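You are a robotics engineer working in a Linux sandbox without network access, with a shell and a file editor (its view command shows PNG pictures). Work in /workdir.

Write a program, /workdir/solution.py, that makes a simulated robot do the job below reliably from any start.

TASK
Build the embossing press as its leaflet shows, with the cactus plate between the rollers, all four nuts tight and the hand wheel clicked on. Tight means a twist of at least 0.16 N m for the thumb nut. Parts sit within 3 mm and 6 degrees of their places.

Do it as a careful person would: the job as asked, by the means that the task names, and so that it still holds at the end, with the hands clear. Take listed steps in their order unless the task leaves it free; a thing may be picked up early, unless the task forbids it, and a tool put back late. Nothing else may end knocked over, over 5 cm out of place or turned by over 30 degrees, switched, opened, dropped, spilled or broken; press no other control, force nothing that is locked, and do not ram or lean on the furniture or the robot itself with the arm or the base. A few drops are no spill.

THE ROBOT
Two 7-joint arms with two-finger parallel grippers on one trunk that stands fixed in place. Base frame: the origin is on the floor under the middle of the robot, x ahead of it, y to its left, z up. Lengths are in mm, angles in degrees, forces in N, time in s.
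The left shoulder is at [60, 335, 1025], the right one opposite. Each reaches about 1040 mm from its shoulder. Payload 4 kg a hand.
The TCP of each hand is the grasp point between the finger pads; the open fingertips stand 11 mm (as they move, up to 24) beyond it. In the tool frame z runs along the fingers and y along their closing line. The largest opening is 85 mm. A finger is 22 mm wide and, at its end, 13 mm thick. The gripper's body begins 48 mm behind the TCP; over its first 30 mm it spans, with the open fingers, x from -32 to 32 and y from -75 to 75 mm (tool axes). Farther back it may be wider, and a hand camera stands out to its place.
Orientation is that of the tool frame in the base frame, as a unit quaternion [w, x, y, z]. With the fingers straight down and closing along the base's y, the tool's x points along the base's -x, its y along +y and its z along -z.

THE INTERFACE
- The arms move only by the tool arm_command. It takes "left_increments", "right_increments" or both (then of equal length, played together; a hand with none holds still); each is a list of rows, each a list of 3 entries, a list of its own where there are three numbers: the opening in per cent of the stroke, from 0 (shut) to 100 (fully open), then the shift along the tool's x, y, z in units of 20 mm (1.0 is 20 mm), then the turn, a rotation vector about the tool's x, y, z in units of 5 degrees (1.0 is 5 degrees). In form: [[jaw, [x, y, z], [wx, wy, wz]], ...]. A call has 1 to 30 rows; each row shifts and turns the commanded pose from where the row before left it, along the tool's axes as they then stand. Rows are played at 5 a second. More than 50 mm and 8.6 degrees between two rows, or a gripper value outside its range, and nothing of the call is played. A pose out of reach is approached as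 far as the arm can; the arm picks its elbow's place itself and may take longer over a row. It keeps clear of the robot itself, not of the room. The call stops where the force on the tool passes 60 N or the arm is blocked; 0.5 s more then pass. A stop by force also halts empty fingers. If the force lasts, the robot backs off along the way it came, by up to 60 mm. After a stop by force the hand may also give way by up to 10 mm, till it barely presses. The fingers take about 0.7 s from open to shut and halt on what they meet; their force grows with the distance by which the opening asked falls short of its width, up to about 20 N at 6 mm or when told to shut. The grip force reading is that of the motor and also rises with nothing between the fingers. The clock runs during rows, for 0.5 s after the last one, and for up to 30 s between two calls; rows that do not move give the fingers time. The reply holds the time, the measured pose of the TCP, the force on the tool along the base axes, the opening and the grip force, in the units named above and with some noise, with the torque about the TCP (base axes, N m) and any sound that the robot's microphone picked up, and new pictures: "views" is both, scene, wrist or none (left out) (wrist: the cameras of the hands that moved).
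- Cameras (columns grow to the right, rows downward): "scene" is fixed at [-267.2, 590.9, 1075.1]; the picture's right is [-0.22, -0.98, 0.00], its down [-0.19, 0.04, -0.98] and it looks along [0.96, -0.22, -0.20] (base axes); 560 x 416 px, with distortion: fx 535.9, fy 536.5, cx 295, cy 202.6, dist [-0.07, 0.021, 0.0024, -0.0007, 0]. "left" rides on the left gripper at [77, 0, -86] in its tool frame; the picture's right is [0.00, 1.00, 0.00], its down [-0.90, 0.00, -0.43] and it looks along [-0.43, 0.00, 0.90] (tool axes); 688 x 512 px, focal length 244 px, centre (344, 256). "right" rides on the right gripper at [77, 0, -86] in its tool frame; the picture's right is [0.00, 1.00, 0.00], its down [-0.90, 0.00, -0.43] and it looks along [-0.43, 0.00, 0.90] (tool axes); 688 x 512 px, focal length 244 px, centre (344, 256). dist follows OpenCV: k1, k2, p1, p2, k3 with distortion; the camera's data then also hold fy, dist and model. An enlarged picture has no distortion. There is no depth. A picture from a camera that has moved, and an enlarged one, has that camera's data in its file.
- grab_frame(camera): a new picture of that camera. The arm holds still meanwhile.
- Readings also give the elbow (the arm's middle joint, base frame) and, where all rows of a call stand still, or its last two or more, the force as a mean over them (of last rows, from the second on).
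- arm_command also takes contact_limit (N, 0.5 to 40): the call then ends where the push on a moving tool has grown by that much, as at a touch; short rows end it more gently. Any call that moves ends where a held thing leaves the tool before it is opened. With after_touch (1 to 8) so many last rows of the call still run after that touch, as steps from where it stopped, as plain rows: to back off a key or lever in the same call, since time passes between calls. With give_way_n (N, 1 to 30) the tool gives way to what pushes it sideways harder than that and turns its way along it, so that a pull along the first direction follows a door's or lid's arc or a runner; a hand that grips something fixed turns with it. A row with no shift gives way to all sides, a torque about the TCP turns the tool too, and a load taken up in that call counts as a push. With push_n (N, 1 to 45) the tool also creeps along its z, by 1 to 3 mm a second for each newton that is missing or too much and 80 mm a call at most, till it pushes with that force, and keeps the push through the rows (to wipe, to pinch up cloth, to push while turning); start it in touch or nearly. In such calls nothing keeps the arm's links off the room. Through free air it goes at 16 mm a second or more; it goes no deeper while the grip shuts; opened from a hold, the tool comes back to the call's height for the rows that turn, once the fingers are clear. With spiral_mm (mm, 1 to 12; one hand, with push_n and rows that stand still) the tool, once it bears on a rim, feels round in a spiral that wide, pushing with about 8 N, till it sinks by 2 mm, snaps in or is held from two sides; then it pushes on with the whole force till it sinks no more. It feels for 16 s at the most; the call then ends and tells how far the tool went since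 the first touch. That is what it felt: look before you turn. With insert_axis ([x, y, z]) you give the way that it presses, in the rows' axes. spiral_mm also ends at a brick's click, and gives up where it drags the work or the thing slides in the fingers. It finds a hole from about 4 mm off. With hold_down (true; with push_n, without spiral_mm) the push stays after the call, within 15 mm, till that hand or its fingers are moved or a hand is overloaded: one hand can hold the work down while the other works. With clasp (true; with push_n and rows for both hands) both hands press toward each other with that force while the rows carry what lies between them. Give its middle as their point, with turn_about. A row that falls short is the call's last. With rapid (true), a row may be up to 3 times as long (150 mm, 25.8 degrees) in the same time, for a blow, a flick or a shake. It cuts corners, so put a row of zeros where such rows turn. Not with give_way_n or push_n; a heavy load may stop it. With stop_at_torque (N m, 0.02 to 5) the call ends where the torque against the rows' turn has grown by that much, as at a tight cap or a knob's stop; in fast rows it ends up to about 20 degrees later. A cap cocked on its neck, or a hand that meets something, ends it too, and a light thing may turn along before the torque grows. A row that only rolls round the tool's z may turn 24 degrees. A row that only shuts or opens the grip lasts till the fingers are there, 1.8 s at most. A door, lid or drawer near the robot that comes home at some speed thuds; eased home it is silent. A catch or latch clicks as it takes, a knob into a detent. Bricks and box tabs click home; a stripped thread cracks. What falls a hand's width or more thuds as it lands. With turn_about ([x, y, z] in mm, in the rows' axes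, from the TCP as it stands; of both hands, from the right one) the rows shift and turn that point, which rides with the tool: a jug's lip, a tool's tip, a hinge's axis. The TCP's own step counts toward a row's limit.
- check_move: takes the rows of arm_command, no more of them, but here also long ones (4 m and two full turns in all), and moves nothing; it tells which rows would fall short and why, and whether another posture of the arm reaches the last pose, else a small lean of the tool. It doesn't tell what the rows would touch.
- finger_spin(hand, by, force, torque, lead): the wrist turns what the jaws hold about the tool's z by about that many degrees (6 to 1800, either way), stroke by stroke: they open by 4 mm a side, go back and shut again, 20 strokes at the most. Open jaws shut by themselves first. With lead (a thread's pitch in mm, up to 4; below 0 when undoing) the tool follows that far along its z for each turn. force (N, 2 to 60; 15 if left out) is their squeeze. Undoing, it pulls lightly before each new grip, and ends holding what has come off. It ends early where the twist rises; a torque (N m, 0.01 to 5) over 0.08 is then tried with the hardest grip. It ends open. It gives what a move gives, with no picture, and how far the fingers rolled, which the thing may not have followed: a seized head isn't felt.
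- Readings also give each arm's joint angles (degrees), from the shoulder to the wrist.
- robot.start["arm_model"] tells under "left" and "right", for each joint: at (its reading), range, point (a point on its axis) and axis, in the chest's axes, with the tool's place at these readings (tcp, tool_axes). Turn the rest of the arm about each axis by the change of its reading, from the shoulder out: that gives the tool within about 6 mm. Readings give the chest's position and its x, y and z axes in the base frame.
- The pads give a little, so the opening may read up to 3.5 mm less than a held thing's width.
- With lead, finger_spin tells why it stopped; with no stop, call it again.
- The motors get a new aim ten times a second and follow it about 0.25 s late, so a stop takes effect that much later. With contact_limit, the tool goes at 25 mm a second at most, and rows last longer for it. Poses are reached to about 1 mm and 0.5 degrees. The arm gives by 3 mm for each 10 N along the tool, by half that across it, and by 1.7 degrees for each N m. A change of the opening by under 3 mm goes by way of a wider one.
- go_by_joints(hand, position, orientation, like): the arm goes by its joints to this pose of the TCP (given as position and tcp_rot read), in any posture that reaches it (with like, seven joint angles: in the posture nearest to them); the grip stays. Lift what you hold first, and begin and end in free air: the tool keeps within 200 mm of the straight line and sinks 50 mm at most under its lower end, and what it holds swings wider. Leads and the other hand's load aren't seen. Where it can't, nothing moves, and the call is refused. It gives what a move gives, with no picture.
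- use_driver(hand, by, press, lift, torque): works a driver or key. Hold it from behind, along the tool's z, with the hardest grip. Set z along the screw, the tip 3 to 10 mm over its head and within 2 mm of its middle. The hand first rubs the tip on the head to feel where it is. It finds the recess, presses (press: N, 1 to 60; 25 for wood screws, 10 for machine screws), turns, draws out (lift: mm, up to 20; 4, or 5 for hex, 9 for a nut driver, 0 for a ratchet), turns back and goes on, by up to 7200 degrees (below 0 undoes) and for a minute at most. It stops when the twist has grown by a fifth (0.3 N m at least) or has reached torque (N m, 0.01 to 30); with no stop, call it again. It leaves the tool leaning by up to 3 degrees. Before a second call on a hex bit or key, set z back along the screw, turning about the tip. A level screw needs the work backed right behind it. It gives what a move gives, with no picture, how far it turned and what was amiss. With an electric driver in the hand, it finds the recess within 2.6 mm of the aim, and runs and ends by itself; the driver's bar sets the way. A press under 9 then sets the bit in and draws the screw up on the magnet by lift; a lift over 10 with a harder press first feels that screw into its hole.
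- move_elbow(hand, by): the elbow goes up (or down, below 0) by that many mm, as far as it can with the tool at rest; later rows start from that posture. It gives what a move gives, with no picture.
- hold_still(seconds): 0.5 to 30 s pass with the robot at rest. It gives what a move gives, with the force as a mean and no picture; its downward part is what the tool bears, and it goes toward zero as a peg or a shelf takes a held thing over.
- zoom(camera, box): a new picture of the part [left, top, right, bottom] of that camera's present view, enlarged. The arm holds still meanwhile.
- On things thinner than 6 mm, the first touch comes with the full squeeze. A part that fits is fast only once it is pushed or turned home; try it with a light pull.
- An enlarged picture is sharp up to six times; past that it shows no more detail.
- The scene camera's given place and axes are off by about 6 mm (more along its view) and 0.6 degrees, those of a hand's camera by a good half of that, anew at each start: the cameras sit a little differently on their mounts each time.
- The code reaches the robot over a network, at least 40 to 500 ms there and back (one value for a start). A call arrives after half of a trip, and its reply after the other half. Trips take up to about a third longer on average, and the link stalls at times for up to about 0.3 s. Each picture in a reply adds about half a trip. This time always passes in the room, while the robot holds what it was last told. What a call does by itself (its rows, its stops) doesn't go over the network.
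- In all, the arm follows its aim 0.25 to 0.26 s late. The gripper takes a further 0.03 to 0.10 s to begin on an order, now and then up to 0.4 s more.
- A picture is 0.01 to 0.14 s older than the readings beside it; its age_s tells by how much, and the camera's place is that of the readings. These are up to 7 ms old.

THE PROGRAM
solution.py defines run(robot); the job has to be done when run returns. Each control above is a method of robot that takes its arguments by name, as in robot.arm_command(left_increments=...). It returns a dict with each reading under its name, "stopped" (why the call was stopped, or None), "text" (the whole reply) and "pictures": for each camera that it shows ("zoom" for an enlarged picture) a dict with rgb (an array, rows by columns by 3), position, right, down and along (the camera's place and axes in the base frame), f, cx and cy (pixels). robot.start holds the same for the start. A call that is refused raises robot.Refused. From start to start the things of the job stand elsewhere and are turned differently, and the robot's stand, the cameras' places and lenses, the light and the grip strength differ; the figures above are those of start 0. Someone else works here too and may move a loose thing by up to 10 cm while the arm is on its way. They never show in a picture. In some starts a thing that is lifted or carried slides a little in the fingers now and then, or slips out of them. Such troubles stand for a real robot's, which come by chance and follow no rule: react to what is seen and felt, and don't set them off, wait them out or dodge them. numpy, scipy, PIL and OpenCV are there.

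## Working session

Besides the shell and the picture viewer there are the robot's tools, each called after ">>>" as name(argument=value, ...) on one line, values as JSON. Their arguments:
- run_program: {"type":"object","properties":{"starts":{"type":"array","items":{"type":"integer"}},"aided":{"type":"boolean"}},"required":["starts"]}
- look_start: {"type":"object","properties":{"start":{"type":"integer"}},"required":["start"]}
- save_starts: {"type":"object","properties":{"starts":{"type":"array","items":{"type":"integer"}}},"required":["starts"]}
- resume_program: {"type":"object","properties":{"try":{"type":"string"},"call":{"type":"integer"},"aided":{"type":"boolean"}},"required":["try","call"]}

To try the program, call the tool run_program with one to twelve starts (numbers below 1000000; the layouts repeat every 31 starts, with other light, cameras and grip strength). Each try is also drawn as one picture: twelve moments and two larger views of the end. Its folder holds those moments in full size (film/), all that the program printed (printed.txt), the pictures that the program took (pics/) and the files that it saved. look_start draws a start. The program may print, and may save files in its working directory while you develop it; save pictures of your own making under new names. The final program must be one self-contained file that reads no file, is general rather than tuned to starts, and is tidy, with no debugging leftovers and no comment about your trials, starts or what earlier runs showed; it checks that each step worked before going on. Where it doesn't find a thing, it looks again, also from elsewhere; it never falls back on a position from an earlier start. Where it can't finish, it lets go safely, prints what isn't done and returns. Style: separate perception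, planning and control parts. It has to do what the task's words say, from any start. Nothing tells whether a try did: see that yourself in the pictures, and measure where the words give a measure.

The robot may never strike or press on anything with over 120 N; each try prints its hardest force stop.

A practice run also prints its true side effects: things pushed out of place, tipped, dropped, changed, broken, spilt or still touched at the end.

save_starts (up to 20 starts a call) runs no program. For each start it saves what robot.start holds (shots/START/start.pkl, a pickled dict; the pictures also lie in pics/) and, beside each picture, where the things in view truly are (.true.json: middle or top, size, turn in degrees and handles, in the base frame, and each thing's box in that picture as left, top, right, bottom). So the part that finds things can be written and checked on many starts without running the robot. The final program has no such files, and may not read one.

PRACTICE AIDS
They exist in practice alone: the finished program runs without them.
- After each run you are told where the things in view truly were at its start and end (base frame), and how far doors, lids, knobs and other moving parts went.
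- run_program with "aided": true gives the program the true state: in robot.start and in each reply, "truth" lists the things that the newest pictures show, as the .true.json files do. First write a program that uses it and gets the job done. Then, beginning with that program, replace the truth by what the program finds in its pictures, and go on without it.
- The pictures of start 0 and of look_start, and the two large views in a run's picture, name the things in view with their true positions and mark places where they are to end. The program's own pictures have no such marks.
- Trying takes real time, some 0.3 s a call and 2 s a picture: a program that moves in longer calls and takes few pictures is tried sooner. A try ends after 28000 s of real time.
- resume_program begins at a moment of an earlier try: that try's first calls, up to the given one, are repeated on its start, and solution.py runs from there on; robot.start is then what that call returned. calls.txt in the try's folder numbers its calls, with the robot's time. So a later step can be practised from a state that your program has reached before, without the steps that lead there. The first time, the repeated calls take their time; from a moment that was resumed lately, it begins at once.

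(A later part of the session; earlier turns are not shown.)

```bash
cd /workdir; ls; wc -l src/*.py dev/*.py; cat src/00_geometry.py src/10_models.py
```

```text
dev
pics
runs
shots
solution.py
src
start0
view
  180 src/00_geometry.py
  177 src/10_models.py
  236 src/20_view.py
  349 src/30_scene.py
  156 src/40_planning.py
   63 src/60_arm.py
   65 dev/base.py
    8 dev/build.py
   30 dev/evalscene.py
   43 dev/lib.py
   34 dev/log.py
  102 dev/meas.py
   17 dev/sheet.py
   20 dev/zs.py
 1480 total
"""Builds the embossing press of the leaflet with a two-armed robot.

The file has five parts: geometry, the models of the things, perception, planning and control.
Lengths are in mm and angles in degrees. A pose is a 4 x 4 matrix. The press's own axes are
x to the right as seen from its front, y away from the viewer and z up from the bench.
"""
import functools
import itertools
from dataclasses import dataclass, field

import cv2
import numpy as np
from scipy.spatial import ConvexHull
from scipy.spatial.transform import Rotation

# ======================================================================================
# Geometry
# ======================================================================================

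X, Y, Z = np.eye(3)
SIGNS = (1, -1)


def unit(vectors):
    return vectors / (np.linalg.norm(vectors, axis=-1, keepdims=True) + 1e-12)


def length(vector):
    return float(np.linalg.norm(vector))


def pose(origin=(0, 0, 0), axes=np.eye(3)):
    matrix = np.eye(4)
    matrix[:3, :3], matrix[:3, 3] = axes, origin
    return matrix


def shift(x=0.0, y=0.0, z=0.0):
    return pose((x, y, z))


def rotation(vector):
    """The matrix of a rotation vector given in degrees."""
    return cv2.Rodrigues(np.radians(np.asarray(vector, float)))[0]


def rotation_vector(matrix):
    return Rotation.from_matrix(matrix[:3, :3]).as_rotvec(degrees=True)


def turn(axis, degrees):
    return pose(axes=rotation(axis * degrees))


def inverse(matrix):
    return pose(-matrix[:3, 3] @ matrix[:3, :3], matrix[:3, :3].T)


def apply(matrix, points):
    return np.asarray(points, float) @ matrix[:3, :3].T + matrix[:3, 3]


def moved(matrix, offset):
    return pose(matrix[:3, 3] + offset, matrix[:3, :3])


def angle(a, b):
    return float(np.degrees(np.arctan2(length(np.cross(a, b)), a @ b)))


def swing(a, b):
    """The shortest rotation, as a vector in degrees, that takes direction a to direction b."""
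    return unit(np.cross(a, b)) * angle(a, b)


def heading(vector):
    return float(np.degrees(np.arctan2(vector[1], vector[0])))


def difference(a, b):
    """How far apart two poses are, in mm and in degrees."""
    return length(a[:3, 3] - b[:3, 3]), length(rotation_vector(a[:3, :3].T @ b[:3, :3]))


class Shape:
    """A rigid thing made of convex pieces, with the edges that a camera sees on it."""

    def __init__(self, spacing=3.0):
        self.spacing = spacing
        self.pieces, self.faces, self.colours, self.barrels = [], [], [], []
        self.points, self.tangents = np.zeros((0, 3)), np.zeros((0, 3))

    def piece(self, corners, colour):
        corners = np.array(corners, float)
        self.pieces.append(corners)
        self.faces.append(np.unique(ConvexHull(corners).equations.round(5), axis=0))
        self.colours.append(colour)
        return self

    def _edge(self, points, tangents):
        self.points = np.vstack([self.points, points])
        self.tangents = np.vstack([self.tangents, np.broadcast_to(tangents, points.shape)])

    def _along(self, a, b):
        count = max(1, round(length(b - a) / self.spacing) - 1)
        return a + np.linspace(0, 1, count + 2)[1:-1, None] * (b - a)

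    def line(self, *corners):
        for a, b in itertools.pairwise(np.array(corners, float)):
            self._edge(self._along(a, b), unit(b - a))
        return self

    def ring(self, centre, axis, radius):
        spokes = self._spokes(axis, max(12, round(6.3 * radius / self.spacing)))
        self._edge(centre + radius * spokes, np.cross(axis, spokes))
        return self

    @staticmethod
    def _spokes(axis, count):
        angles = np.arange(count) * 2 * np.pi / count
        return np.outer(np.cos(angles), np.roll(axis, 1)) + np.outer(np.sin(angles), np.roll(axis, 2))

    def box(self, xs, ys, zs, colour, edges=True):
        corners = np.array(list(itertools.product(xs, ys, zs)), float)
        for a, b in itertools.combinations(corners, 2):
            if edges and np.count_nonzero(a - b) == 1:
                self.line(a, b)
        return self.piece(corners, colour)

    def cylinder(self, centre, axis, radius, span, colour, rims=(True, True)):
        ends = [np.array(centre, float) + s * axis for s in span]
        for end, rim in zip(ends, rims):
            if rim:
                self.ring(end, axis, radius)
        self.barrels.append((self._along(*ends), axis, radius))
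        return self.piece(np.vstack([end + radius * self._spokes(axis, 16) for end in ends]), colour)

    def corners(self):
        return np.vstack(self.pieces)

    def cloud(self):
        """Points all over the surface."""
        patches = []
        for corners in self.pieces:
            for a, b, c in corners[ConvexHull(corners).simplices]:
                count = int(max(length(a - b), length(b - c), length(c - a)) / self.spacing) + 2
                s, t = np.indices((count, count)).reshape(2, -1) / (count - 1)
                patches.append((a + np.outer(s, b - a) + np.outer(t, c - a))[s + t < 1.001])
        points = np.vstack([self.corners, *patches])
        return points[np.unique(np.round(points / self.spacing), axis=0, return_index=True)[1]]

    def _planes(self):
        most = max(len(faces) for faces in self.faces)
        return np.array([np.resize(faces, (most, 4)) for faces in self.faces])

    def hides(self, points, eye, margin=-0.25):
        """Which points the shape, grown by the margin, hides from the eye."""
        normals, offsets = self._planes[..., :3], self._planes[..., 3:] - margin
        near, far = normals @ points.T + offsets, (normals @ eye)[..., None] + offsets
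        crossing = near / (near - far + 1e-9)
        enters = np.where(far < near, crossing, 0).max(1)
        leaves = np.where(far > near, crossing, 1).min(1)
        return (np.maximum(enters, 0) < np.minimum(leaves, 1)).any(0)

    def edges(self, eye):
        """Points and tangents of the edges and outlines that are in view of the eye."""
        points, tangents = [self.points], [self.tangents]
        for spine, axis, radius in self.barrels:
            out = eye - spine[0] - axis * ((eye - spine[0]) @ axis)
            lean = min(1.0, radius / length(out))
            for sign in SIGNS:
                spoke = lean * unit(out) + sign * np.sqrt(1 - lean ** 2) * np.cross(axis, unit(out))
                points.append(spine + radius * spoke)
                tangents.append(np.broadcast_to(axis, spine.shape))
        points, tangents = np.vstack(points), np.vstack(tangents)
        seen = ~self.hides(points, eye)
        return points[seen], tangents[seen]


# ======================================================================================
# Models of the things
# ======================================================================================

# The frame is bolted to the bench, so the bench's edges are given in the press's axes. Walls stand
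# at its right end and behind it.
BENCH_HEIGHT = 740.0
BENCH_FRONT, BENCH_BACK, BENCH_RIGHT = -135.0, 360.0, 396.0
STUDS = [(x, y) for y in (40, -40) for x in (-29, 29)]


def frame_shape():
    shape = Shape(6.0).box((-100, 100), (-50.3, 50.3), (0, 10), "teal")
    for s in SIGNS:
        shape.box((100 * s, 120 * s), (-12, 12), (0, 4.5), "teal", edges=False)
        shape.box((36 * s, 80 * s), (-14, 14), (10, 43), "teal")
        for x in (44, 72):
            shape.cylinder((x * s, 0, 0), Z, 2.5, (43, 48.6), "steel", (False, False))
        for t in SIGNS:
            shape.box((10.4 * s, 42 * s), (34 * t, 46 * t), (10, 75), "teal")
            shape.cylinder((29 * s, 40 * t, 0), Z, 3, (75, 96), "steel", (False, False))
    return shape


def block_shape():
    shape = Shape(2.5).box((-10, 10), (-6.4, 6.4), (-16, 5.5), "gold", edges=False)
    for s in SIGNS:
        shape.box((-14, 14), (6.4 * s, 9.5 * s), (-15, 5.5), "gold", edges=False)
        cheek = [(5.3, 5.5), (5.3, 13), (7.2, 16)]
        shape.piece([(x * s, y, z) for x, z in cheek + [(10, 16), (10, 5.5)] for y in (-9.5, 9.5)], "gold")
        shape.line((7.2 * s, -9.5, 16), (7.2 * s, 9.5, 16)).line((10 * s, -6.4, 16), (10 * s, 6.4, 16))
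        shape.line((-5.3, 9.5 * s, 5.5), (5.3, 9.5 * s, 5.5))
        for t in SIGNS:
            shape.box((10 * s, 14 * s), (6.4 * t, 9.5 * t), (5.5, 16), "gold", edges=False)
            shape.line(*[(x * s, 9.5 * t, z) for x, z in cheek + [(14, 16), (14, -13)]])
            shape.line((14 * s, 9.5 * t, 16), (14 * s, 6.4 * t, 16), (14 * s, 6.4 * t, -13))
            shape.line((14 * s, 6.4 * t, 16), (10 * s, 6.4 * t, 16))
    return shape


def roller_shape(colour, front_end):
    shape = Shape().cylinder((0, 0, 0), Y, 13, (-28.5, 28.5), colour, (False, False))
    shape.ring(-30 * Y, Y, 11.5).ring(30 * Y, Y, 11.5)
    shape.cylinder((0, 0, 0), Y, 5, (30, 53), "steel", (False, True))
    shape.cylinder((0, 0, 0), Y, 5, (max(front_end, -56), -30), "steel", (True, False))
    if front_end < -56:
        shape.cylinder((0, 0, 0), Y, 4, (front_end + 1.5, -56), "steel", (False, False))
        shape.ring(front_end * Y, Y, 2.6)
    return shape


def slab_shape(size, colour, holes=(), radius=0.0):
    shape = Shape().box(*[(-s / 2, s / 2) for s in size], colour)
    for x, s in itertools.product(holes, SIGNS):
        shape.ring(np.array([x, 0, s * size[2] / 2]), Z, radius)
    return shape


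def nut_shape():
    shape = Shape(2.0).cylinder((0, 0, 0), Z, 12, (-4, 6.2), "black")
    shape.cylinder((0, 0, 0), Z, 8.5, (-7, -4), "black", (True, False))
    return shape.ring(7 * Z, Z, 3.3).ring(-7 * Z, Z, 3.3)


def wheel_shape():
    shape = Shape().cylinder((0, 0, 0), Y, 27.3, (-6.2, 6.2), "red")
    return shape.cylinder((0, 0, 0), Y, 10.5, (6.2, 14.75), "red", (False, True))


def board_shape():
    """The neighbouring kit's board, with room for the cacti and blossoms that stand on it."""
    shape = Shape(8.0).box((-60, 60), (-90, 90), (-11, 11), "wood")
    shape.box((-55, 55), (-85, 0), (11, 28), None, edges=False)
    return shape.box((-55, 50), (-5, 85), (11, 122), None, edges=False)


def leaflet_shape():
    shape = Shape(10.0).line((-210, 46, 80), (-210, 0, 0), (210, 0, 0), (210, 46, 80))
    return shape.piece([(x, y, z) for x in (-210, 210) for y, z in ((0, 0), (153, 265), (200, 0))], "white")


@dataclass(eq=False)
class Kind:
    """A kind of thing.

    girth: the least width of a patch of its colour that is worth a closer look.
    rests: the ways it can lie, the usual one first, as its upward axis and its middle's height.
    flips: the axes about which a half turn leaves it the same; round_axis: any turn does.
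    """
    name: str
    shape: Shape
    colour: str
    girth: float
    rests: list
    flips: tuple = ()
    round_axis: np.ndarray = None
    headings: tuple = (-180, 180)

    def radius(self):
        shown = [corners for corners, colour in zip(self.shape.pieces, self.shape.colours) if colour]
        return float(np.linalg.norm(np.vstack(shown), axis=1).max())

    def symmetries(self):
        flips = [np.eye(4)] + [turn(axis, 180) for axis in self.flips]
        if self.round_axis is None:
            return flips
        return [flip @ turn(self.round_axis, a) for flip in flips for a in range(0, 360, 15)]

    def lowest(self, place):
        """How far the thing's lowest point is above the bench."""
        return float(apply(place, self.shape.corners)[:, 2].min() - BENCH_HEIGHT)


BLOCK = Kind("bearing block", block_shape(), "gold", 10, [(Z, 16), (Y, 9.5), (X, 14), (-Z, 16)], (Z,))
STEEL_ROLLER = Kind("steel roller", roller_shape("steel", -72), "steel", 15, [(Z, 21), (Z, 13)], (), Y)
BLACK_ROLLER = Kind("black roller", roller_shape("black", -53), "black", 17, [(Z, 21), (Z, 13)], (Z,), Y)
FEED_TABLE = Kind("feed table", slab_shape((80, 54, 6), "slate", (-14, 14), 3.5), "slate", 17, [(Z, 3)], (X, Y, Z))
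PLATE = Kind("cactus plate", slab_shape((170, 52, 6), "cream"), "cream", 24, [(Z, 19), (Z, 3)])
CAP_BAR = Kind("cap bar", slab_shape((84, 16, 10), "gold", (-29, 29), 3.6), "gold", 7, [(Z, 5), (Y, 8)], (X, Y, Z))
NUT = Kind("thumb nut", nut_shape(), "black", 9, [(Z, 7), (-Z, 7), (X, 12)], (), Z)
WHEEL = Kind("hand wheel", wheel_shape(), "red", 9, [(Z, 31), (Y, 7), (-Y, 14.75)], (), Y)
PARTS = [PLATE, WHEEL, BLACK_ROLLER, FEED_TABLE, CAP_BAR, BLOCK, NUT, STEEL_ROLLER]
LEAFLET = Kind("leaflet", leaflet_shape(), "white", 0, [(Z, 0)])
BOARD = Kind("garden board", board_shape(), "wood", 45, [(Z, 11)], headings=(-9, 10))


# The hand, in the tool's axes.

CAMERA = pose((77, 0, -86), np.array([[0, 1, 0], [-0.9022, 0, -0.4313], [-0.4313, 0, 0.9022]]).T)
FULL_GAP = 85.4


def fingertip(gap):
    """How far beyond the grasp point the fingertips stand at this opening."""
    return np.sqrt(57.15 ** 2 - (gap / 2 - 4.9) ** 2) - 32.0


def hand_boxes(gap):
    """The gripper and the arm's last links as boxes: pairs of a pose and half sizes."""
    def box(xs, ys, zs):
        spans = np.array([xs, ys, zs], float)
        return pose(spans.mean(1)), abs(spans[:, 1] - spans[:, 0]) / 2

    def link(start, end, half_x, half_thickness):
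        start, end = np.array([0, *start], float), np.array([0, *end], float)
        along = unit(end - start)
        return (pose((start + end) / 2, np.array([X, np.cross(along, X), along]).T),
                np.array([half_x, half_thickness, length(end - start) / 2]))

    tip, half = fingertip(gap), gap / 2
    boxes = []
    for s in SIGNS:
        boxes += [box((-11, 11), (half * s, (half + 8) * s), (tip - 38, tip)),
                  box((-11, 11), ((half + 6) * s, (half + 13.5) * s), (tip - 45, tip - 4)),
                  box((-14, 14), ((half + 4) * s, (half + 32) * s), (tip - 60, tip - 40)),
                  link(((half + 8) * s, tip - 43), (12.7 * s, -83), 19.5, 6),
                  box((-14, 14), (min(half + 20, 58) * s, 76 * s), (-97, -34))]
    return boxes + [box((-32, 32), (-40, 40), (-90, -47)),
                    box((-56, 45), (-46, 46), (-150, -76)),
                    box((45, 98), (-30, 30), (-150, -78)),
                    box((-48, 92), (-48, 48), (-250, -150))]


@functools.lru_cache(maxsize=None)
def hand_shape(gap):
    """What the hand's own camera sees of the gripper."""
    shape = Shape().box((-21, 21), (-30, 30), (-88, -45), "hand", edges=False)
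    for place, half in hand_boxes(gap)[:10]:
        shape.piece(apply(place, list(itertools.product(*zip(-half, half)))), "hand")
    return shape


FRAME = frame_shape()
```

```bash
cd /workdir; cat src/20_view.py
```

```text
# ======================================================================================
# Perception: pictures and model fitting
# ======================================================================================

class View:
    """A picture with its camera's pose, corrected for the way the camera sits on its mount."""

    def __init__(self, picture, tool=None, gap=FULL_GAP, mount=np.eye(4)):
        axes = Rotation.from_matrix(np.array([picture[k] for k in ("right", "down", "along")]).T)
        self.given = pose(picture["position"], axes.as_matrix())
        self.pose = self.given @ mount
        self.focal = float(picture["f"])
        self.centre = np.array([picture["cx"], picture["cy"]]) - 0.5
        self.rgb = np.asarray(picture["rgb"])
        self.size = np.array(self.rgb.shape[1::-1])
        if "dist" in picture:
            lens = np.array([[self.focal, 0, self.centre[0]], [0, self.focal, self.centre[1]], [0, 0, 1]])
            self.rgb = cv2.undistort(self.rgb, lens, np.array(picture["dist"], float))
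        self.colours = None
        self.hand = hand_shape(round(gap)) if tool is not None else None
        self.in_tool = inverse(tool) @ self.given if tool is not None else None

    @property
    def eye(self):
        return self.pose[:3, 3]

    def log(self):
        return cv2.GaussianBlur(np.log(self.rgb.astype(np.float32) + 10), (0, 0), 0.9)

    def project(self, points):
        local = apply(inverse(self.pose), points)
        return local[..., :2] / np.maximum(local[..., 2:], 1.0) * self.focal + self.centre

    def pixel_size(self, point):
        return (point - self.eye) @ self.pose[:3, 2] / self.focal

    @property
    def bench_pixel(self):
        """The size of a pixel on the bench, in the middle of the picture."""
        return self.pixel_size(self.cast(self.size / 2, BENCH_HEIGHT))

    def slide(self, point, height):
        """The point at a height over the bench that the camera sees in the same place as this one."""
        return self.cast(self.project(point), BENCH_HEIGHT + height)

    def cast(self, pixels, height):
        """Where the rays through the pixels meet a level plane."""
        flat = (np.asarray(pixels, float) - self.centre) / self.focal
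        rays = np.concatenate([flat, np.ones_like(flat[..., :1])], -1) @ self.pose[:3, :3].T
        return self.eye + rays * (height - self.eye[2]) / np.minimum(rays[..., 2:], -1e-3)

    def sample(self, image, points, outside=0.0):
        pixels = self.project(points).astype(np.float32)
        rows = pixels.reshape(len(pixels), -1, 2)
        values = cv2.remap(image, rows, None, cv2.INTER_LINEAR, borderValue=(outside,) * 3)
        return values.reshape(pixels.shape[:-1] + image.shape[2:])

    def outline(self, shape, place, colour=None):
        """The shape's pieces, of one colour or all, as polygons in the picture."""
        polygons = []
        for corners, own in zip(shape.pieces, shape.colours):
            if colour in (None, own):
                pixels = np.clip(self.project(apply(place, corners)), -9000, 9000)
                polygons.append(cv2.convexHull(pixels.astype(np.float32))[:, 0])
        return polygons

    def clear(self):
        """1 where the picture shows the room and 0 where it shows the hand itself."""
        if self.hand is None:
            return np.ones(self.size[::-1], np.float32)
        hand = covered(self, [(self.hand, self.pose @ inverse(self.in_tool))])
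        reach = 2 * round(self.focal * 0.012) + 1
        return 1 - cv2.dilate(hand, np.ones((reach, reach), np.uint8))


def paint(polygons, size, origin=0.0):
    image = np.zeros(size[::-1], np.uint8)
    for polygon in polygons:
        cv2.fillConvexPoly(image, np.round((polygon - origin) * 8).astype(np.int32), 1, cv2.LINE_8, 3)
    return image.astype(np.float32)


def covered(view, solids):
    """1 where the view shows one of the solids, given as pairs of a shape and a pose."""
    return paint([polygon for shape, place in solids for polygon in view.outline(shape, place)], view.size)


SEARCH = np.linspace(-1, 1, 41)


def edge_candidates(view, shape, place, reach, blockers):
    """Looks for the picture's edges across each of the shape's, within reach.

    Gives the shape's edge points, the directions across them and, for each step of the search, the
    offset in mm of the edge found there and its clarity, which is 0 where there is none.
    """
    points, tangents = shape.edges(apply(inverse(place), view.eye))
    points, tangents = apply(place, points), tangents @ place[:3, :3].T
    across = np.cross(tangents, unit(points - view.eye))
    keep = np.linalg.norm(across, axis=1) > 0.25
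    if keep.any():
        keep &= view.sample(view.clear, points) > 0.99
    for other, other_place in blockers:
        local = inverse(other_place)
        keep &= ~other.hides(apply(local, points), apply(local, view.eye), margin=0.3)
    points, tangents, across = points[keep], tangents[keep], unit(across[keep])
    if not len(points):
        return points, across, *np.zeros((2, 0, len(SEARCH)))

    pixel = max(view.pixel_size(place[:3, 3]), 0.12)
    step = max(reach, 4 * pixel) * (SEARCH[1] - SEARCH[0])
    span = max(1, round(1.2 * pixel / step))
    steps = np.arange(-21 - span, 22 + span) * step
    sideways = np.array([-1, 0, 1]) * min(2 * pixel, shape.spacing / 3)
    grid = (points[:, None, None] + steps[None, :, None, None] * across[:, None, None]
            + sideways[None, None, :, None] * tangents[:, None, None])
    profile = view.sample(view.log, grid, np.nan).mean(2)
    contrast = np.nan_to_num(np.linalg.norm(profile[:, 2 * span:] - profile[:, :-2 * span], axis=2))
    before, top, after = contrast[:, :-2], contrast[:, 1:-1], contrast[:, 2:]
    offsets = steps[span + 1:-span - 1] + step * np.clip((before - after) / (2 * (before - 2 * top + after) - 1e-9), -1, 1)
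    strength = np.maximum(top - 0.04, 0) * ((top > before) & (top >= after))
    return points, across, offsets, strength / (strength + 0.2)


@dataclass
class Fit:
    place: np.ndarray
    support: float
    count: int
    mount: np.ndarray


READING_SLACK = np.array([0.7, 0.7, 0.7, 0.05, 0.05, 0.05])
MOUNT_SLACK = np.array([3.0, 3.0, 4.0, 0.7, 0.7, 0.7])
FREE = (30, 30, 30, 30, 30, 30)
LEVEL = (30, 30, 0.2, 0.2, 0.2, 30)


def nudge(state):
    return pose(state[:3], rotation(state[3:]))


def likelihoods(offsets, clarity, expected, width):
    return clarity * np.exp(-0.5 * ((offsets - expected[:, None]) / width[:, None]) ** 2)


def vote(rows, offsets, clarity, slack, reach, noise):
    """The shift of the shape, within reach and slack, that brings most of its edges onto the picture's."""
    width = np.maximum(reach / 8, noise)
    stations = np.linspace(-reach, reach, 17)
    table = np.array([likelihoods(offsets, clarity, np.full(len(rows), s), width).max(1) for s in stations])
    trials = np.array(list(itertools.product(*[stations[2:-2] if s > reach / 2 else [0.0] for s in slack[:3]])))
    expected = np.round(trials @ rows[:, :3].T * 8 / reach).astype(int) + 8
    votes = table[np.clip(expected, 0, 16), np.arange(len(rows))].sum(1)
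    return trials[(votes * (1 - 0.05 * np.linalg.norm(trials, axis=1) / reach)).argmax()]


def fit(shape, guess, views, reaches, slack=FREE, axes=np.eye(3), blockers=(), calibrate=False):
    """Moves the shape from the guess till its edges lie on those of the pictures.

    The slack tells how far, in mm and degrees along the given axes, the guess may be off. With
    several views each camera's pose may give within the noise of its reading; with calibrate, the
    seat of the camera on its mount is found too. The support is the share of edges that were found.
    """
    def jacobian(points, across, origin, frame):
        return np.hstack([across @ frame, np.radians(np.cross(points - origin, across) @ frame)])

    def placed():
        return pose(guess[:3, 3] + axes @ state[0, :3], rotation(axes @ state[0, 3:]) @ guess[:3, :3])

    slacks = np.array([slack, MOUNT_SLACK if calibrate else [1e-3] * 6]
                      + [READING_SLACK if len(views) > 1 else [1e-3] * 6] * len(views), float)
    stiffness, state = slacks.ravel() ** -2, np.zeros(slacks.shape)
    support, count = 0.0, 0
    for stage, reach in enumerate(reaches):
        place, terms = placed(), []
        for k, view in enumerate(views):
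            recorded = view.pose
            view.pose = recorded @ nudge(state[1] + state[2 + k])
            points, across, offsets, clarity = edge_candidates(view, shape, place, reach, blockers)
            rows = np.zeros((len(points), *state.shape))
            rows[:, 0] = jacobian(points, across, place[:3, 3], axes)
            rows[:, 1] = rows[:, 2 + k] = -jacobian(points, across, view.eye, view.pose[:3, :3])
            noise = np.full(len(points), max(0.35, 0.8 * view.pixel_size(place[:3, 3])))
            terms.append((rows.reshape(len(points), state.size), offsets, clarity, noise))
            view.pose = recorded
        rows, offsets, clarity, noise = (np.concatenate(column) for column in zip(*terms))
        step, count = np.zeros(state.size), len(rows)
        if stage == 0 and reach > 2 and count:
            step[:3] = vote(rows, offsets, clarity, slack, reach, noise)
        for share in (0.35, 0.3, 0.25, 0.2, 0.15, 0.12):
            width = np.maximum(share * reach, noise)
            shares = likelihoods(offsets, clarity ** 2, rows @ step, width)
            total = shares.sum(1) + 1e-9
            weights = total / (total + 0.05) / width ** 2
            step = np.linalg.solve(rows.T @ (rows * weights[:, None]) + np.diag(stiffness),
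                                   rows.T @ (weights * (shares * offsets).sum(1) / total) - stiffness * state.ravel())
        state += step.reshape(state.shape)
        found = likelihoods(offsets, np.minimum(3 * clarity, 1), rows @ step, 1.3 * noise)
        support = found.max(1, initial=0).sum() / (count + 3)
    return Fit(placed(), float(support), count, nudge(state[1]))


def teal_pixels(view):
    red, green, blue = np.moveaxis(view.log, 2, 0)
    return ((green - red > 0.22) & (blue - red > 0.15) & (green - blue > -0.15)).astype(np.float32)


def find_frame(views):
    """The press frame's rough pose, with its front toward the robot, or None."""
    cell = 5.0
    xs, ys = np.meshgrid(np.arange(100, 1150, cell), np.arange(-900, 900, cell), indexing="ij")
    layers = []
    for height in (8, 35):
        points = np.stack([xs, ys, np.full_like(xs, BENCH_HEIGHT + height)], -1)
        teal = sum(view.sample(teal_pixels(view) * view.clear, points) for view in views)
        seen = sum(view.sample(view.clear, points) for view in views)
        layers.append(((teal - 2 * (seen - teal)) / np.maximum(seen, 1.5)).astype(np.float32))
    u, v = (np.indices((51, 51)) - 25) * cell
    best = (0.25, None)
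    for yaw in range(0, 180, 3):
        x, y = abs(rotation(-yaw * Z)[:2, :2] @ [u.ravel(), v.ravel()]).reshape(2, 51, 51)
        sections = [(x < 100) & (y < 50), (x > 36) & (x < 80) & (y < 14) | (x > 10) & (x < 42) & (abs(y - 40) < 6)]
        score = sum(share * cv2.filter2D(layer, -1, section / section.sum())
                    for share, layer, section in zip((0.7, 0.3), layers, sections))
        peak = np.unravel_index(score.argmax(), score.shape)
        if score[peak] > best[0]:
            best = (score[peak], shift(xs[peak], ys[peak], BENCH_HEIGHT) @ turn(Z, yaw))
    place = best[1]
    if place is not None and place[:2, 1] @ place[:2, 3] < 0:
        place = place @ turn(Z, 180)
    return place
```

```bash
cd /workdir; cat src/30_scene.py
```

```text
# ======================================================================================
# Perception: what lies where
# ======================================================================================

def ramp(values, low, high):
    return np.clip((values - low) / (high - low), 0, 1).astype(np.float32)


def blur(image, sigma):
    return cv2.GaussianBlur(image, (0, 0), sigma)


def grown(mask, pixels):
    return cv2.dilate(mask, np.ones((2 * round(pixels) + 1,) * 2, np.uint8))


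def depth_within(mask):
    return cv2.distanceTransform(np.asarray(mask, np.uint8), cv2.DIST_L2, 3)


def opened(mask, radius):
    """What is left of a mask when all that is thinner than a disc is taken away."""
    return depth_within(depth_within(mask) < radius) <= radius


def closed(mask, radius):
    return ~opened(~mask, radius)


class Colours:
    """For each colour of the kit, how much each pixel of a view looks like it beside the grey bench."""

    def __init__(self, view, bench):
        log = np.log(blur(view.rgb.astype(np.float32), 1.0) + 4)
        red, blue, light = log[..., 0] - log[..., 1], log[..., 2] - log[..., 1], log[..., 1]
        grey = (abs(red) < 0.11) & (abs(blue) < 0.11) & (bench > 0)
        if grey.sum() < 2000:
            grey = view.clear > 0
        plain = grey & (light >= np.percentile(light[grey][::7], 40))
        red, blue = red - np.median(red[plain][::7]), blue - np.median(blue[plain][::7])
        light = light - self.bench_light(view, light, grey & (abs(blue - red) < 0.06))
        tint = np.maximum(abs(red), abs(blue))
        self.green = ramp(np.maximum(red, blue), -0.08, -0.16)
        self.masks = {
            "gold": ramp(blue, -0.33, -0.45) * ramp(red, 0.04, 0.1) * ramp(red, 0.62, 0.52),
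            "wood": ramp(blue, -0.11, -0.17) * ramp(blue, -0.45, -0.35) * ramp(red, 0.09, 0.13) * ramp(red, 0.36, 0.28),
            "red": ramp(red, 0.4, 0.55) * ramp(blue, 0.1, 0.0) * ramp(blue, -0.5, -0.35),
            "black": ramp(light, -0.65, -0.95) * ramp(tint, 0.3, 0.2),
            "slate": ramp(light, -0.1, -0.25) * ramp(light, -1.2, -0.95) * ramp(blue - red, 0.02, 0.07) * ramp(tint, 0.2, 0.15),
            "steel": ramp(light, -0.9, -0.6) * ramp(tint, 0.16, 0.11),
            "bare": ramp(abs(light), 0.45, 0.3) * ramp(tint, 0.09, 0.06),
            "cream": np.maximum(ramp(light + 3 * (red - blue), 0.25, 0.4) * ramp(tint, 0.19, 0.15), self.green),
        }
        dx, dy = (cv2.Sobel(view.log, cv2.CV_32F, *order) / 8 for order in ((1, 0), (0, 1)))
        xx, yy, xy = (np.einsum("ijk,ijk->ij", a, b) for a, b in ((dx, dx), (dy, dy), (dx, dy)))
        self.grain = np.dstack([xx - yy, 2 * xy]) / (xx + yy + 0.03 ** 2)[..., None]

    @staticmethod
    def bench_light(view, light, grey):
        """The bare bench's brightness all over the picture, shade included."""
        cell = 16
        small = np.where(grey, light, np.nan)[cell // 2::cell, cell // 2::cell]
        reach = int(np.clip(65 / view.bench_pixel / cell, 3, 14))
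        padded = np.pad(small, reach, constant_values=np.nan)
        windows = np.sort(np.lib.stride_tricks.sliding_window_view(padded, (2 * reach + 1,) * 2)
                          .reshape(*small.shape, -1), axis=2)
        counts = np.isfinite(windows).sum(2, keepdims=True)
        local = np.take_along_axis(windows, (0.6 * counts).astype(int), 2)[..., 0]
        local = np.where(counts[..., 0] > 5, local, np.median(light[grey] if grey.any() else light))
        return cv2.resize(blur(local.astype(np.float32), 1.0), tuple(view.size))


def find_leaflets(views, press):
    """The leaflets at the back of the bench, found by the step from grey to white along their feet."""
    cell = 3.0
    xs, ys = np.meshgrid(np.arange(-950, BENCH_RIGHT, cell), np.arange(125, 230, cell))
    kernel = np.pad(np.ones(round(420 / cell) + 1), 10, constant_values=-0.5)[None]
    found = []
    for yaw in (0, -3, 3):
        axes = press @ shift(y=160) @ turn(Z, yaw) @ shift(y=-160)
        steps, seen = np.zeros(xs.shape), np.zeros(xs.shape)
        for view in views:
            near, far = (view.sample(view.log, apply(axes, np.stack([xs, ys + y, 0 * xs], -1)), np.nan).min(2)
                         for y in (-3, 3))
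            valid = np.isfinite(far - near) & (view.sample(view.clear, apply(axes, np.stack([xs, ys, 0 * xs], -1))) > 0.9)
            steps += np.where(valid, ramp(far - near, 0.05, 0.3) - 0.45, 0)
            seen += valid
        score = cv2.filter2D(steps / np.maximum(seen, 1), -1, kernel, borderType=cv2.BORDER_CONSTANT)
        for _ in range(2):
            peak = np.unravel_index(score.argmax(), score.shape)
            found.append((score[peak], axes @ shift(xs[peak], ys[peak])))
            score[abs(xs - xs[peak]) < 430] = 0
    leaflets = []
    for score, place in sorted(found, key=lambda pair: -pair[0]):
        if score > 4 and all(length(place[:3, 3] - other[:3, 3]) > 400 for other in leaflets):
            leaflets.append(fit(LEAFLET.shape, place, views, (5, 3), (5, 3, 0.1, 0.1, 0.1, 1)).place)
    return leaflets


def resting_turns(kind, rest, press):
    """The orientations in which to look for a thing that rests in a certain way."""
    upright = rotation(swing(rest, Z) if rest[2] > -0.5 else 180 * X)
    low, high = kind.headings
    if kind.round_axis is not None and abs(kind.round_axis @ rest) > 0.5:
        high = low + 1
    elif kind is PLATE or any(abs(axis @ rest) > 0.5 for axis in kind.flips):
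        high = low + 180
    step = float(np.clip(400 / kind.radius, 3, 15))
    return [press[:3, :3] @ rotation(a * Z) @ upright for a in np.arange(low, high, step)]


def match(kind, view, layers, seed, height, turns):
    """Slides the thing's outline, at each orientation, over the picture round a pixel.

    The layers hold the thing's colour and the direction of the picture's edges. Gives pairs of a
    score and a pose, the best first.
    """
    origin = view.cast(seed, BENCH_HEIGHT + height)
    scale = min(1.0, view.pixel_size(origin) / max(0.9, kind.radius / 36))
    half = int(1.2 * kind.radius / view.pixel_size(origin) * scale) + 5
    slide = half * 2 // 3
    side = 2 * (half + slide) + 1
    warp = np.array([[3 * scale, 0, 0], [0, 3 * scale, 0]], float)
    warp[:, 2] = 3 * (half + slide - seed * scale) + 1
    window = cv2.warpAffine(layers, warp, (3 * side,) * 2, borderValue=(0.45, 0, 0))
    window = cv2.resize(window, (side, side), interpolation=cv2.INTER_AREA)
    window[..., 1:] = 2 * blur(window[..., 1:], 1.0)
    found = []
    for axes in turns:
        place = pose(origin, axes)
        polygons = [(polygon - seed) * scale + half for polygon in view.outline(kind.shape, place, kind.colour)]
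        inside = paint(polygons, (2 * half + 1,) * 2)
        rim = (grown(inside, 4) - grown(inside, 1)) * (kind.colour != "steel")
        template = np.zeros((*inside.shape, 3), np.float32)
        template[..., 0] = 0.7 * inside / (inside.sum() + 1) - 0.3 * rim / (rim.sum() + 1)
        points, tangents = kind.shape.edges(apply(inverse(place), view.eye))
        pixels = view.project(apply(place, points))
        dx, dy = unit(view.project(apply(place, points + 0.1 * tangents)) - pixels).T
        u, v = np.clip(np.round((pixels - seed) * scale + half), 0, 2 * half).astype(int).T
        np.add.at(template[..., 1:], (v, u), np.stack([dy * dy - dx * dx, -2 * dx * dy], 1) * 0.6 / (len(u) + 1))
        _, score, _, peak = cv2.minMaxLoc(cv2.matchTemplate(window, template, cv2.TM_CCORR))
        found.append((score, pose(view.cast(seed + (np.array(peak) - slide) / scale, origin[2]), axes)))
    return sorted(found, key=lambda pair: -pair[0])


@dataclass(eq=False)
class Thing:
    kind: Kind
    place: np.ndarray
    score: float = 1.0
    level: bool = True
    views: list = field(default_factory=list)

    @property
    def position(self):
        return self.place[:3, 3]


class Scene:
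    """The press with the parts seated in it, the things found lying about, and a plan of the bench top."""

    PASSABLE = 0.5
    UNSEEN, BARE, WOOD = range(3)

    def __init__(self, press):
        self.press = press
        self.seated = []
        self.things = []
        xs, ys = np.meshgrid(np.arange(-490, BENCH_RIGHT, 3.0), np.arange(BENCH_FRONT, BENCH_BACK, 3.0))
        self.cells = np.stack([xs, ys, 0 * xs], -1)
        self.plan = np.full(xs.shape, self.UNSEEN)

    def all(self, kind):
        return [thing for thing in self.things if thing.kind is kind]

    def solids(self, without=None):
        return [(FRAME, self.press)] + [(thing.kind.shape, thing.place) for thing in self.seated + self.things
                                        if thing is not without]

    def blockers(self, view, point, radius, without=None):
        """The solids that may hide something round a point."""
        low, high = view.project(point) + np.outer((-1, 1), [radius / view.pixel_size(point)] * 2)
        near = []
        for shape, place in self.solids(without):
            pixels = view.project(apply(place, shape.corners))
            if (pixels.max(0) > low).all() and (pixels.min(0) < high).all():
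                near.append((shape, place))
        return near

    def bench_pixels(self, view):
        """The pixels that show the bench top or what lies on it."""
        pixels = np.stack(np.meshgrid(*[np.arange(0, n, 4) + 1.5 for n in view.size]), -1)
        x, y, _ = np.moveaxis(apply(inverse(self.press), view.cast(pixels, BENCH_HEIGHT)), 2, 0)
        on_top = (x > self.cells[0, 0, 0]) & (x < BENCH_RIGHT) & (y > BENCH_FRONT) & (y < BENCH_BACK)
        mask = cv2.resize(on_top.astype(np.float32), tuple(view.size), interpolation=cv2.INTER_NEAREST) * view.clear
        return mask * (1 - covered(view, [(LEAFLET.shape, leaflet.place) for leaflet in self.all(LEAFLET)]))

    def colours(self, view):
        if view.colours is None:
            view.colours = Colours(view, self.bench_pixels(view))
        return view.colours

    def fill(self, kind, place, view, blockers):
        """How much of the thing's outline has its colour, and what share of it the view can show."""
        polygons = view.outline(kind.shape, place, kind.colour)
        low, high = np.vstack(polygons).min(0), np.vstack(polygons).max(0)
        stride = (high - low).max() / 24
        rows, columns = np.nonzero(paint([(polygon - low) / stride for polygon in polygons], (25, 25)))
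        points = view.cast(low + stride * np.stack([columns, rows], 1), place[2, 3])
        colour = view.sample(self.colours(view).masks[kind.colour], points)
        shown = view.sample(view.clear, points) > 0.9
        for shape, other in blockers:
            local = inverse(other)
            shown &= (colour > 0.5) | ~shape.hides(apply(local, points), apply(local, view.eye), margin=0.5)
        return float(colour[shown].sum() / (shown.sum() + 1e-6)), float(shown.mean())

    def rated(self, kind, guess, views, reaches, slack, blockers):
        result = fit(kind.shape, guess, views, reaches, slack, blockers=blockers)
        fill, shown = self.fill(kind, result.place, views[0], blockers)
        score = result.support * min(1.0, fill / 0.75) * min(1.0, 0.5 + shown)
        return Thing(kind, result.place, score * (kind.lowest(result.place) > -2.5), slack is LEVEL, views)

    def lying(self, kind, guess, views, blockers):
        """Fits a thing that rests in one of its usual ways, if the guess is near one."""
        for (up, height), same in itertools.product(kind.rests, kind.symmetries):
            axis = (guess @ same)[:3, :3] @ up
            if angle(axis, Z) < 9 and abs(guess[2, 3] - BENCH_HEIGHT - height) < 4:
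                start = pose(views[0].slide(guess[:3, 3], height), rotation(swing(axis, Z)) @ guess[:3, :3])
                return self.rated(kind, start, views, (max(3, kind.radius / 10), 2, 1), LEVEL, blockers)
        return None

    def leaning(self, kind, guess, views, blockers):
        """Fits a thing at any height and tilt near the guess."""
        reaches = (max(4, kind.radius / 9), 3, 1.5, 1)
        best = self.rated(kind, guess, views, reaches, FREE, blockers)
        axes = [unit(axis * [1, 1, 0]) for axis in guess[:3, :3].T if abs(axis[2]) < 0.6]
        angles = {PLATE: (15, 32), NUT: (25, 50)}.get(kind, (14,))
        for lean in [0 * Z] + [sign * a * axis for a in angles for axis in axes for sign in SIGNS]:
            if best.score > 0.88:
                break
            start = pose(guess[:3, 3], rotation(lean) @ guess[:3, :3])
            height = start[2, 3] - BENCH_HEIGHT - kind.lowest(start) + (0 if lean.any() else 12)
            start[:3, 3] = views[0].slide(start[:3, 3], height)
            best = max(best, self.rated(kind, start, views, reaches, FREE, blockers), key=lambda thing: thing.score)
        return best

    def locate(self, kind, guess, views, without=None, flat=None):
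        """Fits a thing near a guess, as resting in a usual way unless the pictures speak against it."""
        blockers = self.blockers(views[0], guess[:3, 3], 1.3 * kind.radius, without)
        flat = flat or self.lying(kind, guess, views, blockers)
        if flat and (kind is BOARD or flat.score > (0.93 if kind in (FEED_TABLE, PLATE, CAP_BAR) else 0.72)):
            return flat
        free = self.leaning(kind, flat.place if flat else guess, views, blockers)
        flat = flat or self.lying(kind, free.place, views, blockers)
        return flat if flat and flat.score > free.score - 0.06 else free

    def seeds(self, kind, view, anywhere):
        """Yields pixels near which an unknown thing of the kind may lie, with the layers for matching."""
        colours, pixel = self.colours(view), view.bench_pixel
        bench, tried = self.bench_pixels(view), np.zeros(view.size[::-1], np.uint8)
        known = None
        for _ in range(12):
            if known != len(self.things):
                known = len(self.things)
                alike = [(thing.kind.shape, thing.place) for thing in self.things + self.seated
                         if kind.colour in thing.kind.shape.colours or thing.kind is BOARD and kind is not FEED_TABLE]
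                free = bench * (1 - grown(covered(view, alike), 1.5 / pixel))
                colour = colours.masks[kind.colour] * free
                patches = colour > 0.5
                if kind is STEEL_ROLLER and anywhere:
                    patches &= closed(patches & (np.linalg.norm(colours.grain, axis=2) > 0.4), 16 / pixel)
                elif kind is STEEL_ROLLER:
                    patches &= closed(colours.masks["wood"] > 0.5, 20 / pixel)
                patches = opened(closed(patches, (20 if kind is BOARD else 3) / pixel), kind.girth / 2 / pixel)
                if not patches.any():
                    return
                weight = cv2.blur(cv2.blur(patches.astype(np.float32), (round(kind.radius / pixel),) * 2), (9, 9)) * patches
                unknown = np.maximum(covered(view, self.solids()), 1 - view.clear) * (colour < 0.5)
                layers = np.dstack([colour + 0.45 * unknown, colours.grain * free[..., None]])
            _, strength, _, seed = cv2.minMaxLoc(weight * (1 - tried))
            if strength < 0.15:
                return
            cv2.circle(tried, seed, round(0.9 * kind.radius / pixel), 1, -1)
            yield np.array(seed, float), layers

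    def search(self, kind, view, anywhere=False):
        """Adds the things of a kind that the view shows and that aren't known yet."""
        for seed, layers in self.seeds(kind, view, anywhere):
            best = None
            for up, height in kind.rests:
                found = match(kind, view, layers, seed, height, resting_turns(kind, up, self.press))
                blockers = self.blockers(view, found[0][1][:3, 3], 1.3 * kind.radius)
                for score, guess in found[:2]:
                    if score > max(0.65, found[0][0] - 0.04):
                        thing = self.lying(kind, guess, [view], blockers)
                        best = thing if best is None or thing.score > best.score + 0.04 else best
                note("   seed", kind.name, seed, round(found[0][0], 2), best and round(best.score, 2))
                if found[0][0] < 0.45 or best and best.score > 0.75:
                    break
            if best and best.score > 0.3:
                best = self.locate(kind, best.place, [view], flat=best)
                if best.score > self.PASSABLE and not self.outdone(best):
                    note("   new", kind.name, show(inverse(self.press) @ best.place), round(best.score, 2))
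                    self.things.append(best)

    def outdone(self, new):
        """Whether a better-founded thing of the same colour takes the new one's room; worse ones are dropped."""
        rivals = [thing for thing in self.things if thing.kind.colour == new.kind.colour
                  and length(thing.position - new.position) < 0.9 * min(thing.kind.radius, new.kind.radius)]
        if any(thing.score >= new.score for thing in rivals):
            return True
        self.things = [thing for thing in self.things if thing not in rivals]
        return False

    def check(self, thing, view):
        """Corrects a known thing by a new view, or drops it if it isn't there."""
        blockers = self.blockers(view, thing.position, 1.3 * thing.kind.radius, thing)
        fill, shown = self.fill(thing.kind, thing.place, view, blockers)
        if shown < 0.7:
            return
        again = self.locate(thing.kind, thing.place, [view], thing) if fill > 0.3 else None
        if again and not again.level and thing.views:
            both = self.locate(thing.kind, again.place, [view, thing.views[0]], thing)
            again = both if both.score > again.score - 0.08 else again
        if again is None or again.score < 0.8 * self.PASSABLE:
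            note("   gone", thing.kind.name, show(inverse(self.press) @ thing.place), round(fill, 2), again and round(again.score, 2))
            self.things.remove(thing)
            return
        sharper = not thing.views or view.pixel_size(thing.position) < thing.views[0].pixel_size(thing.position)
        if again.score > thing.score - 0.15 * sharper or again.score > 0.7 and length(again.position - thing.position) > 4:
            thing.place, thing.score, thing.level, thing.views = again.place, again.score, again.level, again.views

    def chart(self, view):
        """Enters in the plan where the view shows bare bench and where a wooden holder."""
        masks, bench = self.colours(view).masks, self.bench_pixels(view)
        for state, mask, height in ((self.BARE, masks["bare"], 0), (self.WOOD, masks["wood"], 10)):
            patches = opened(mask * bench > 0.5, 2.5 / view.bench_pixel).astype(np.float32)
            self.plan[view.sample(patches, apply(self.press, self.cells + height * Z)) > 0.5] = state

    def update(self, view, kinds=PARTS):
        """Checks the known things against a new view, drops those that have gone, and adds new ones."""
        self.chart(view)
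        for thing in [thing for thing in self.things if thing.kind in kinds]:
            self.check(thing, view)
        for kind in kinds:
            if kind not in (STEEL_ROLLER, BOARD) or not any(thing.kind is kind for thing in self.things + self.seated):
                self.search(kind, view)
```

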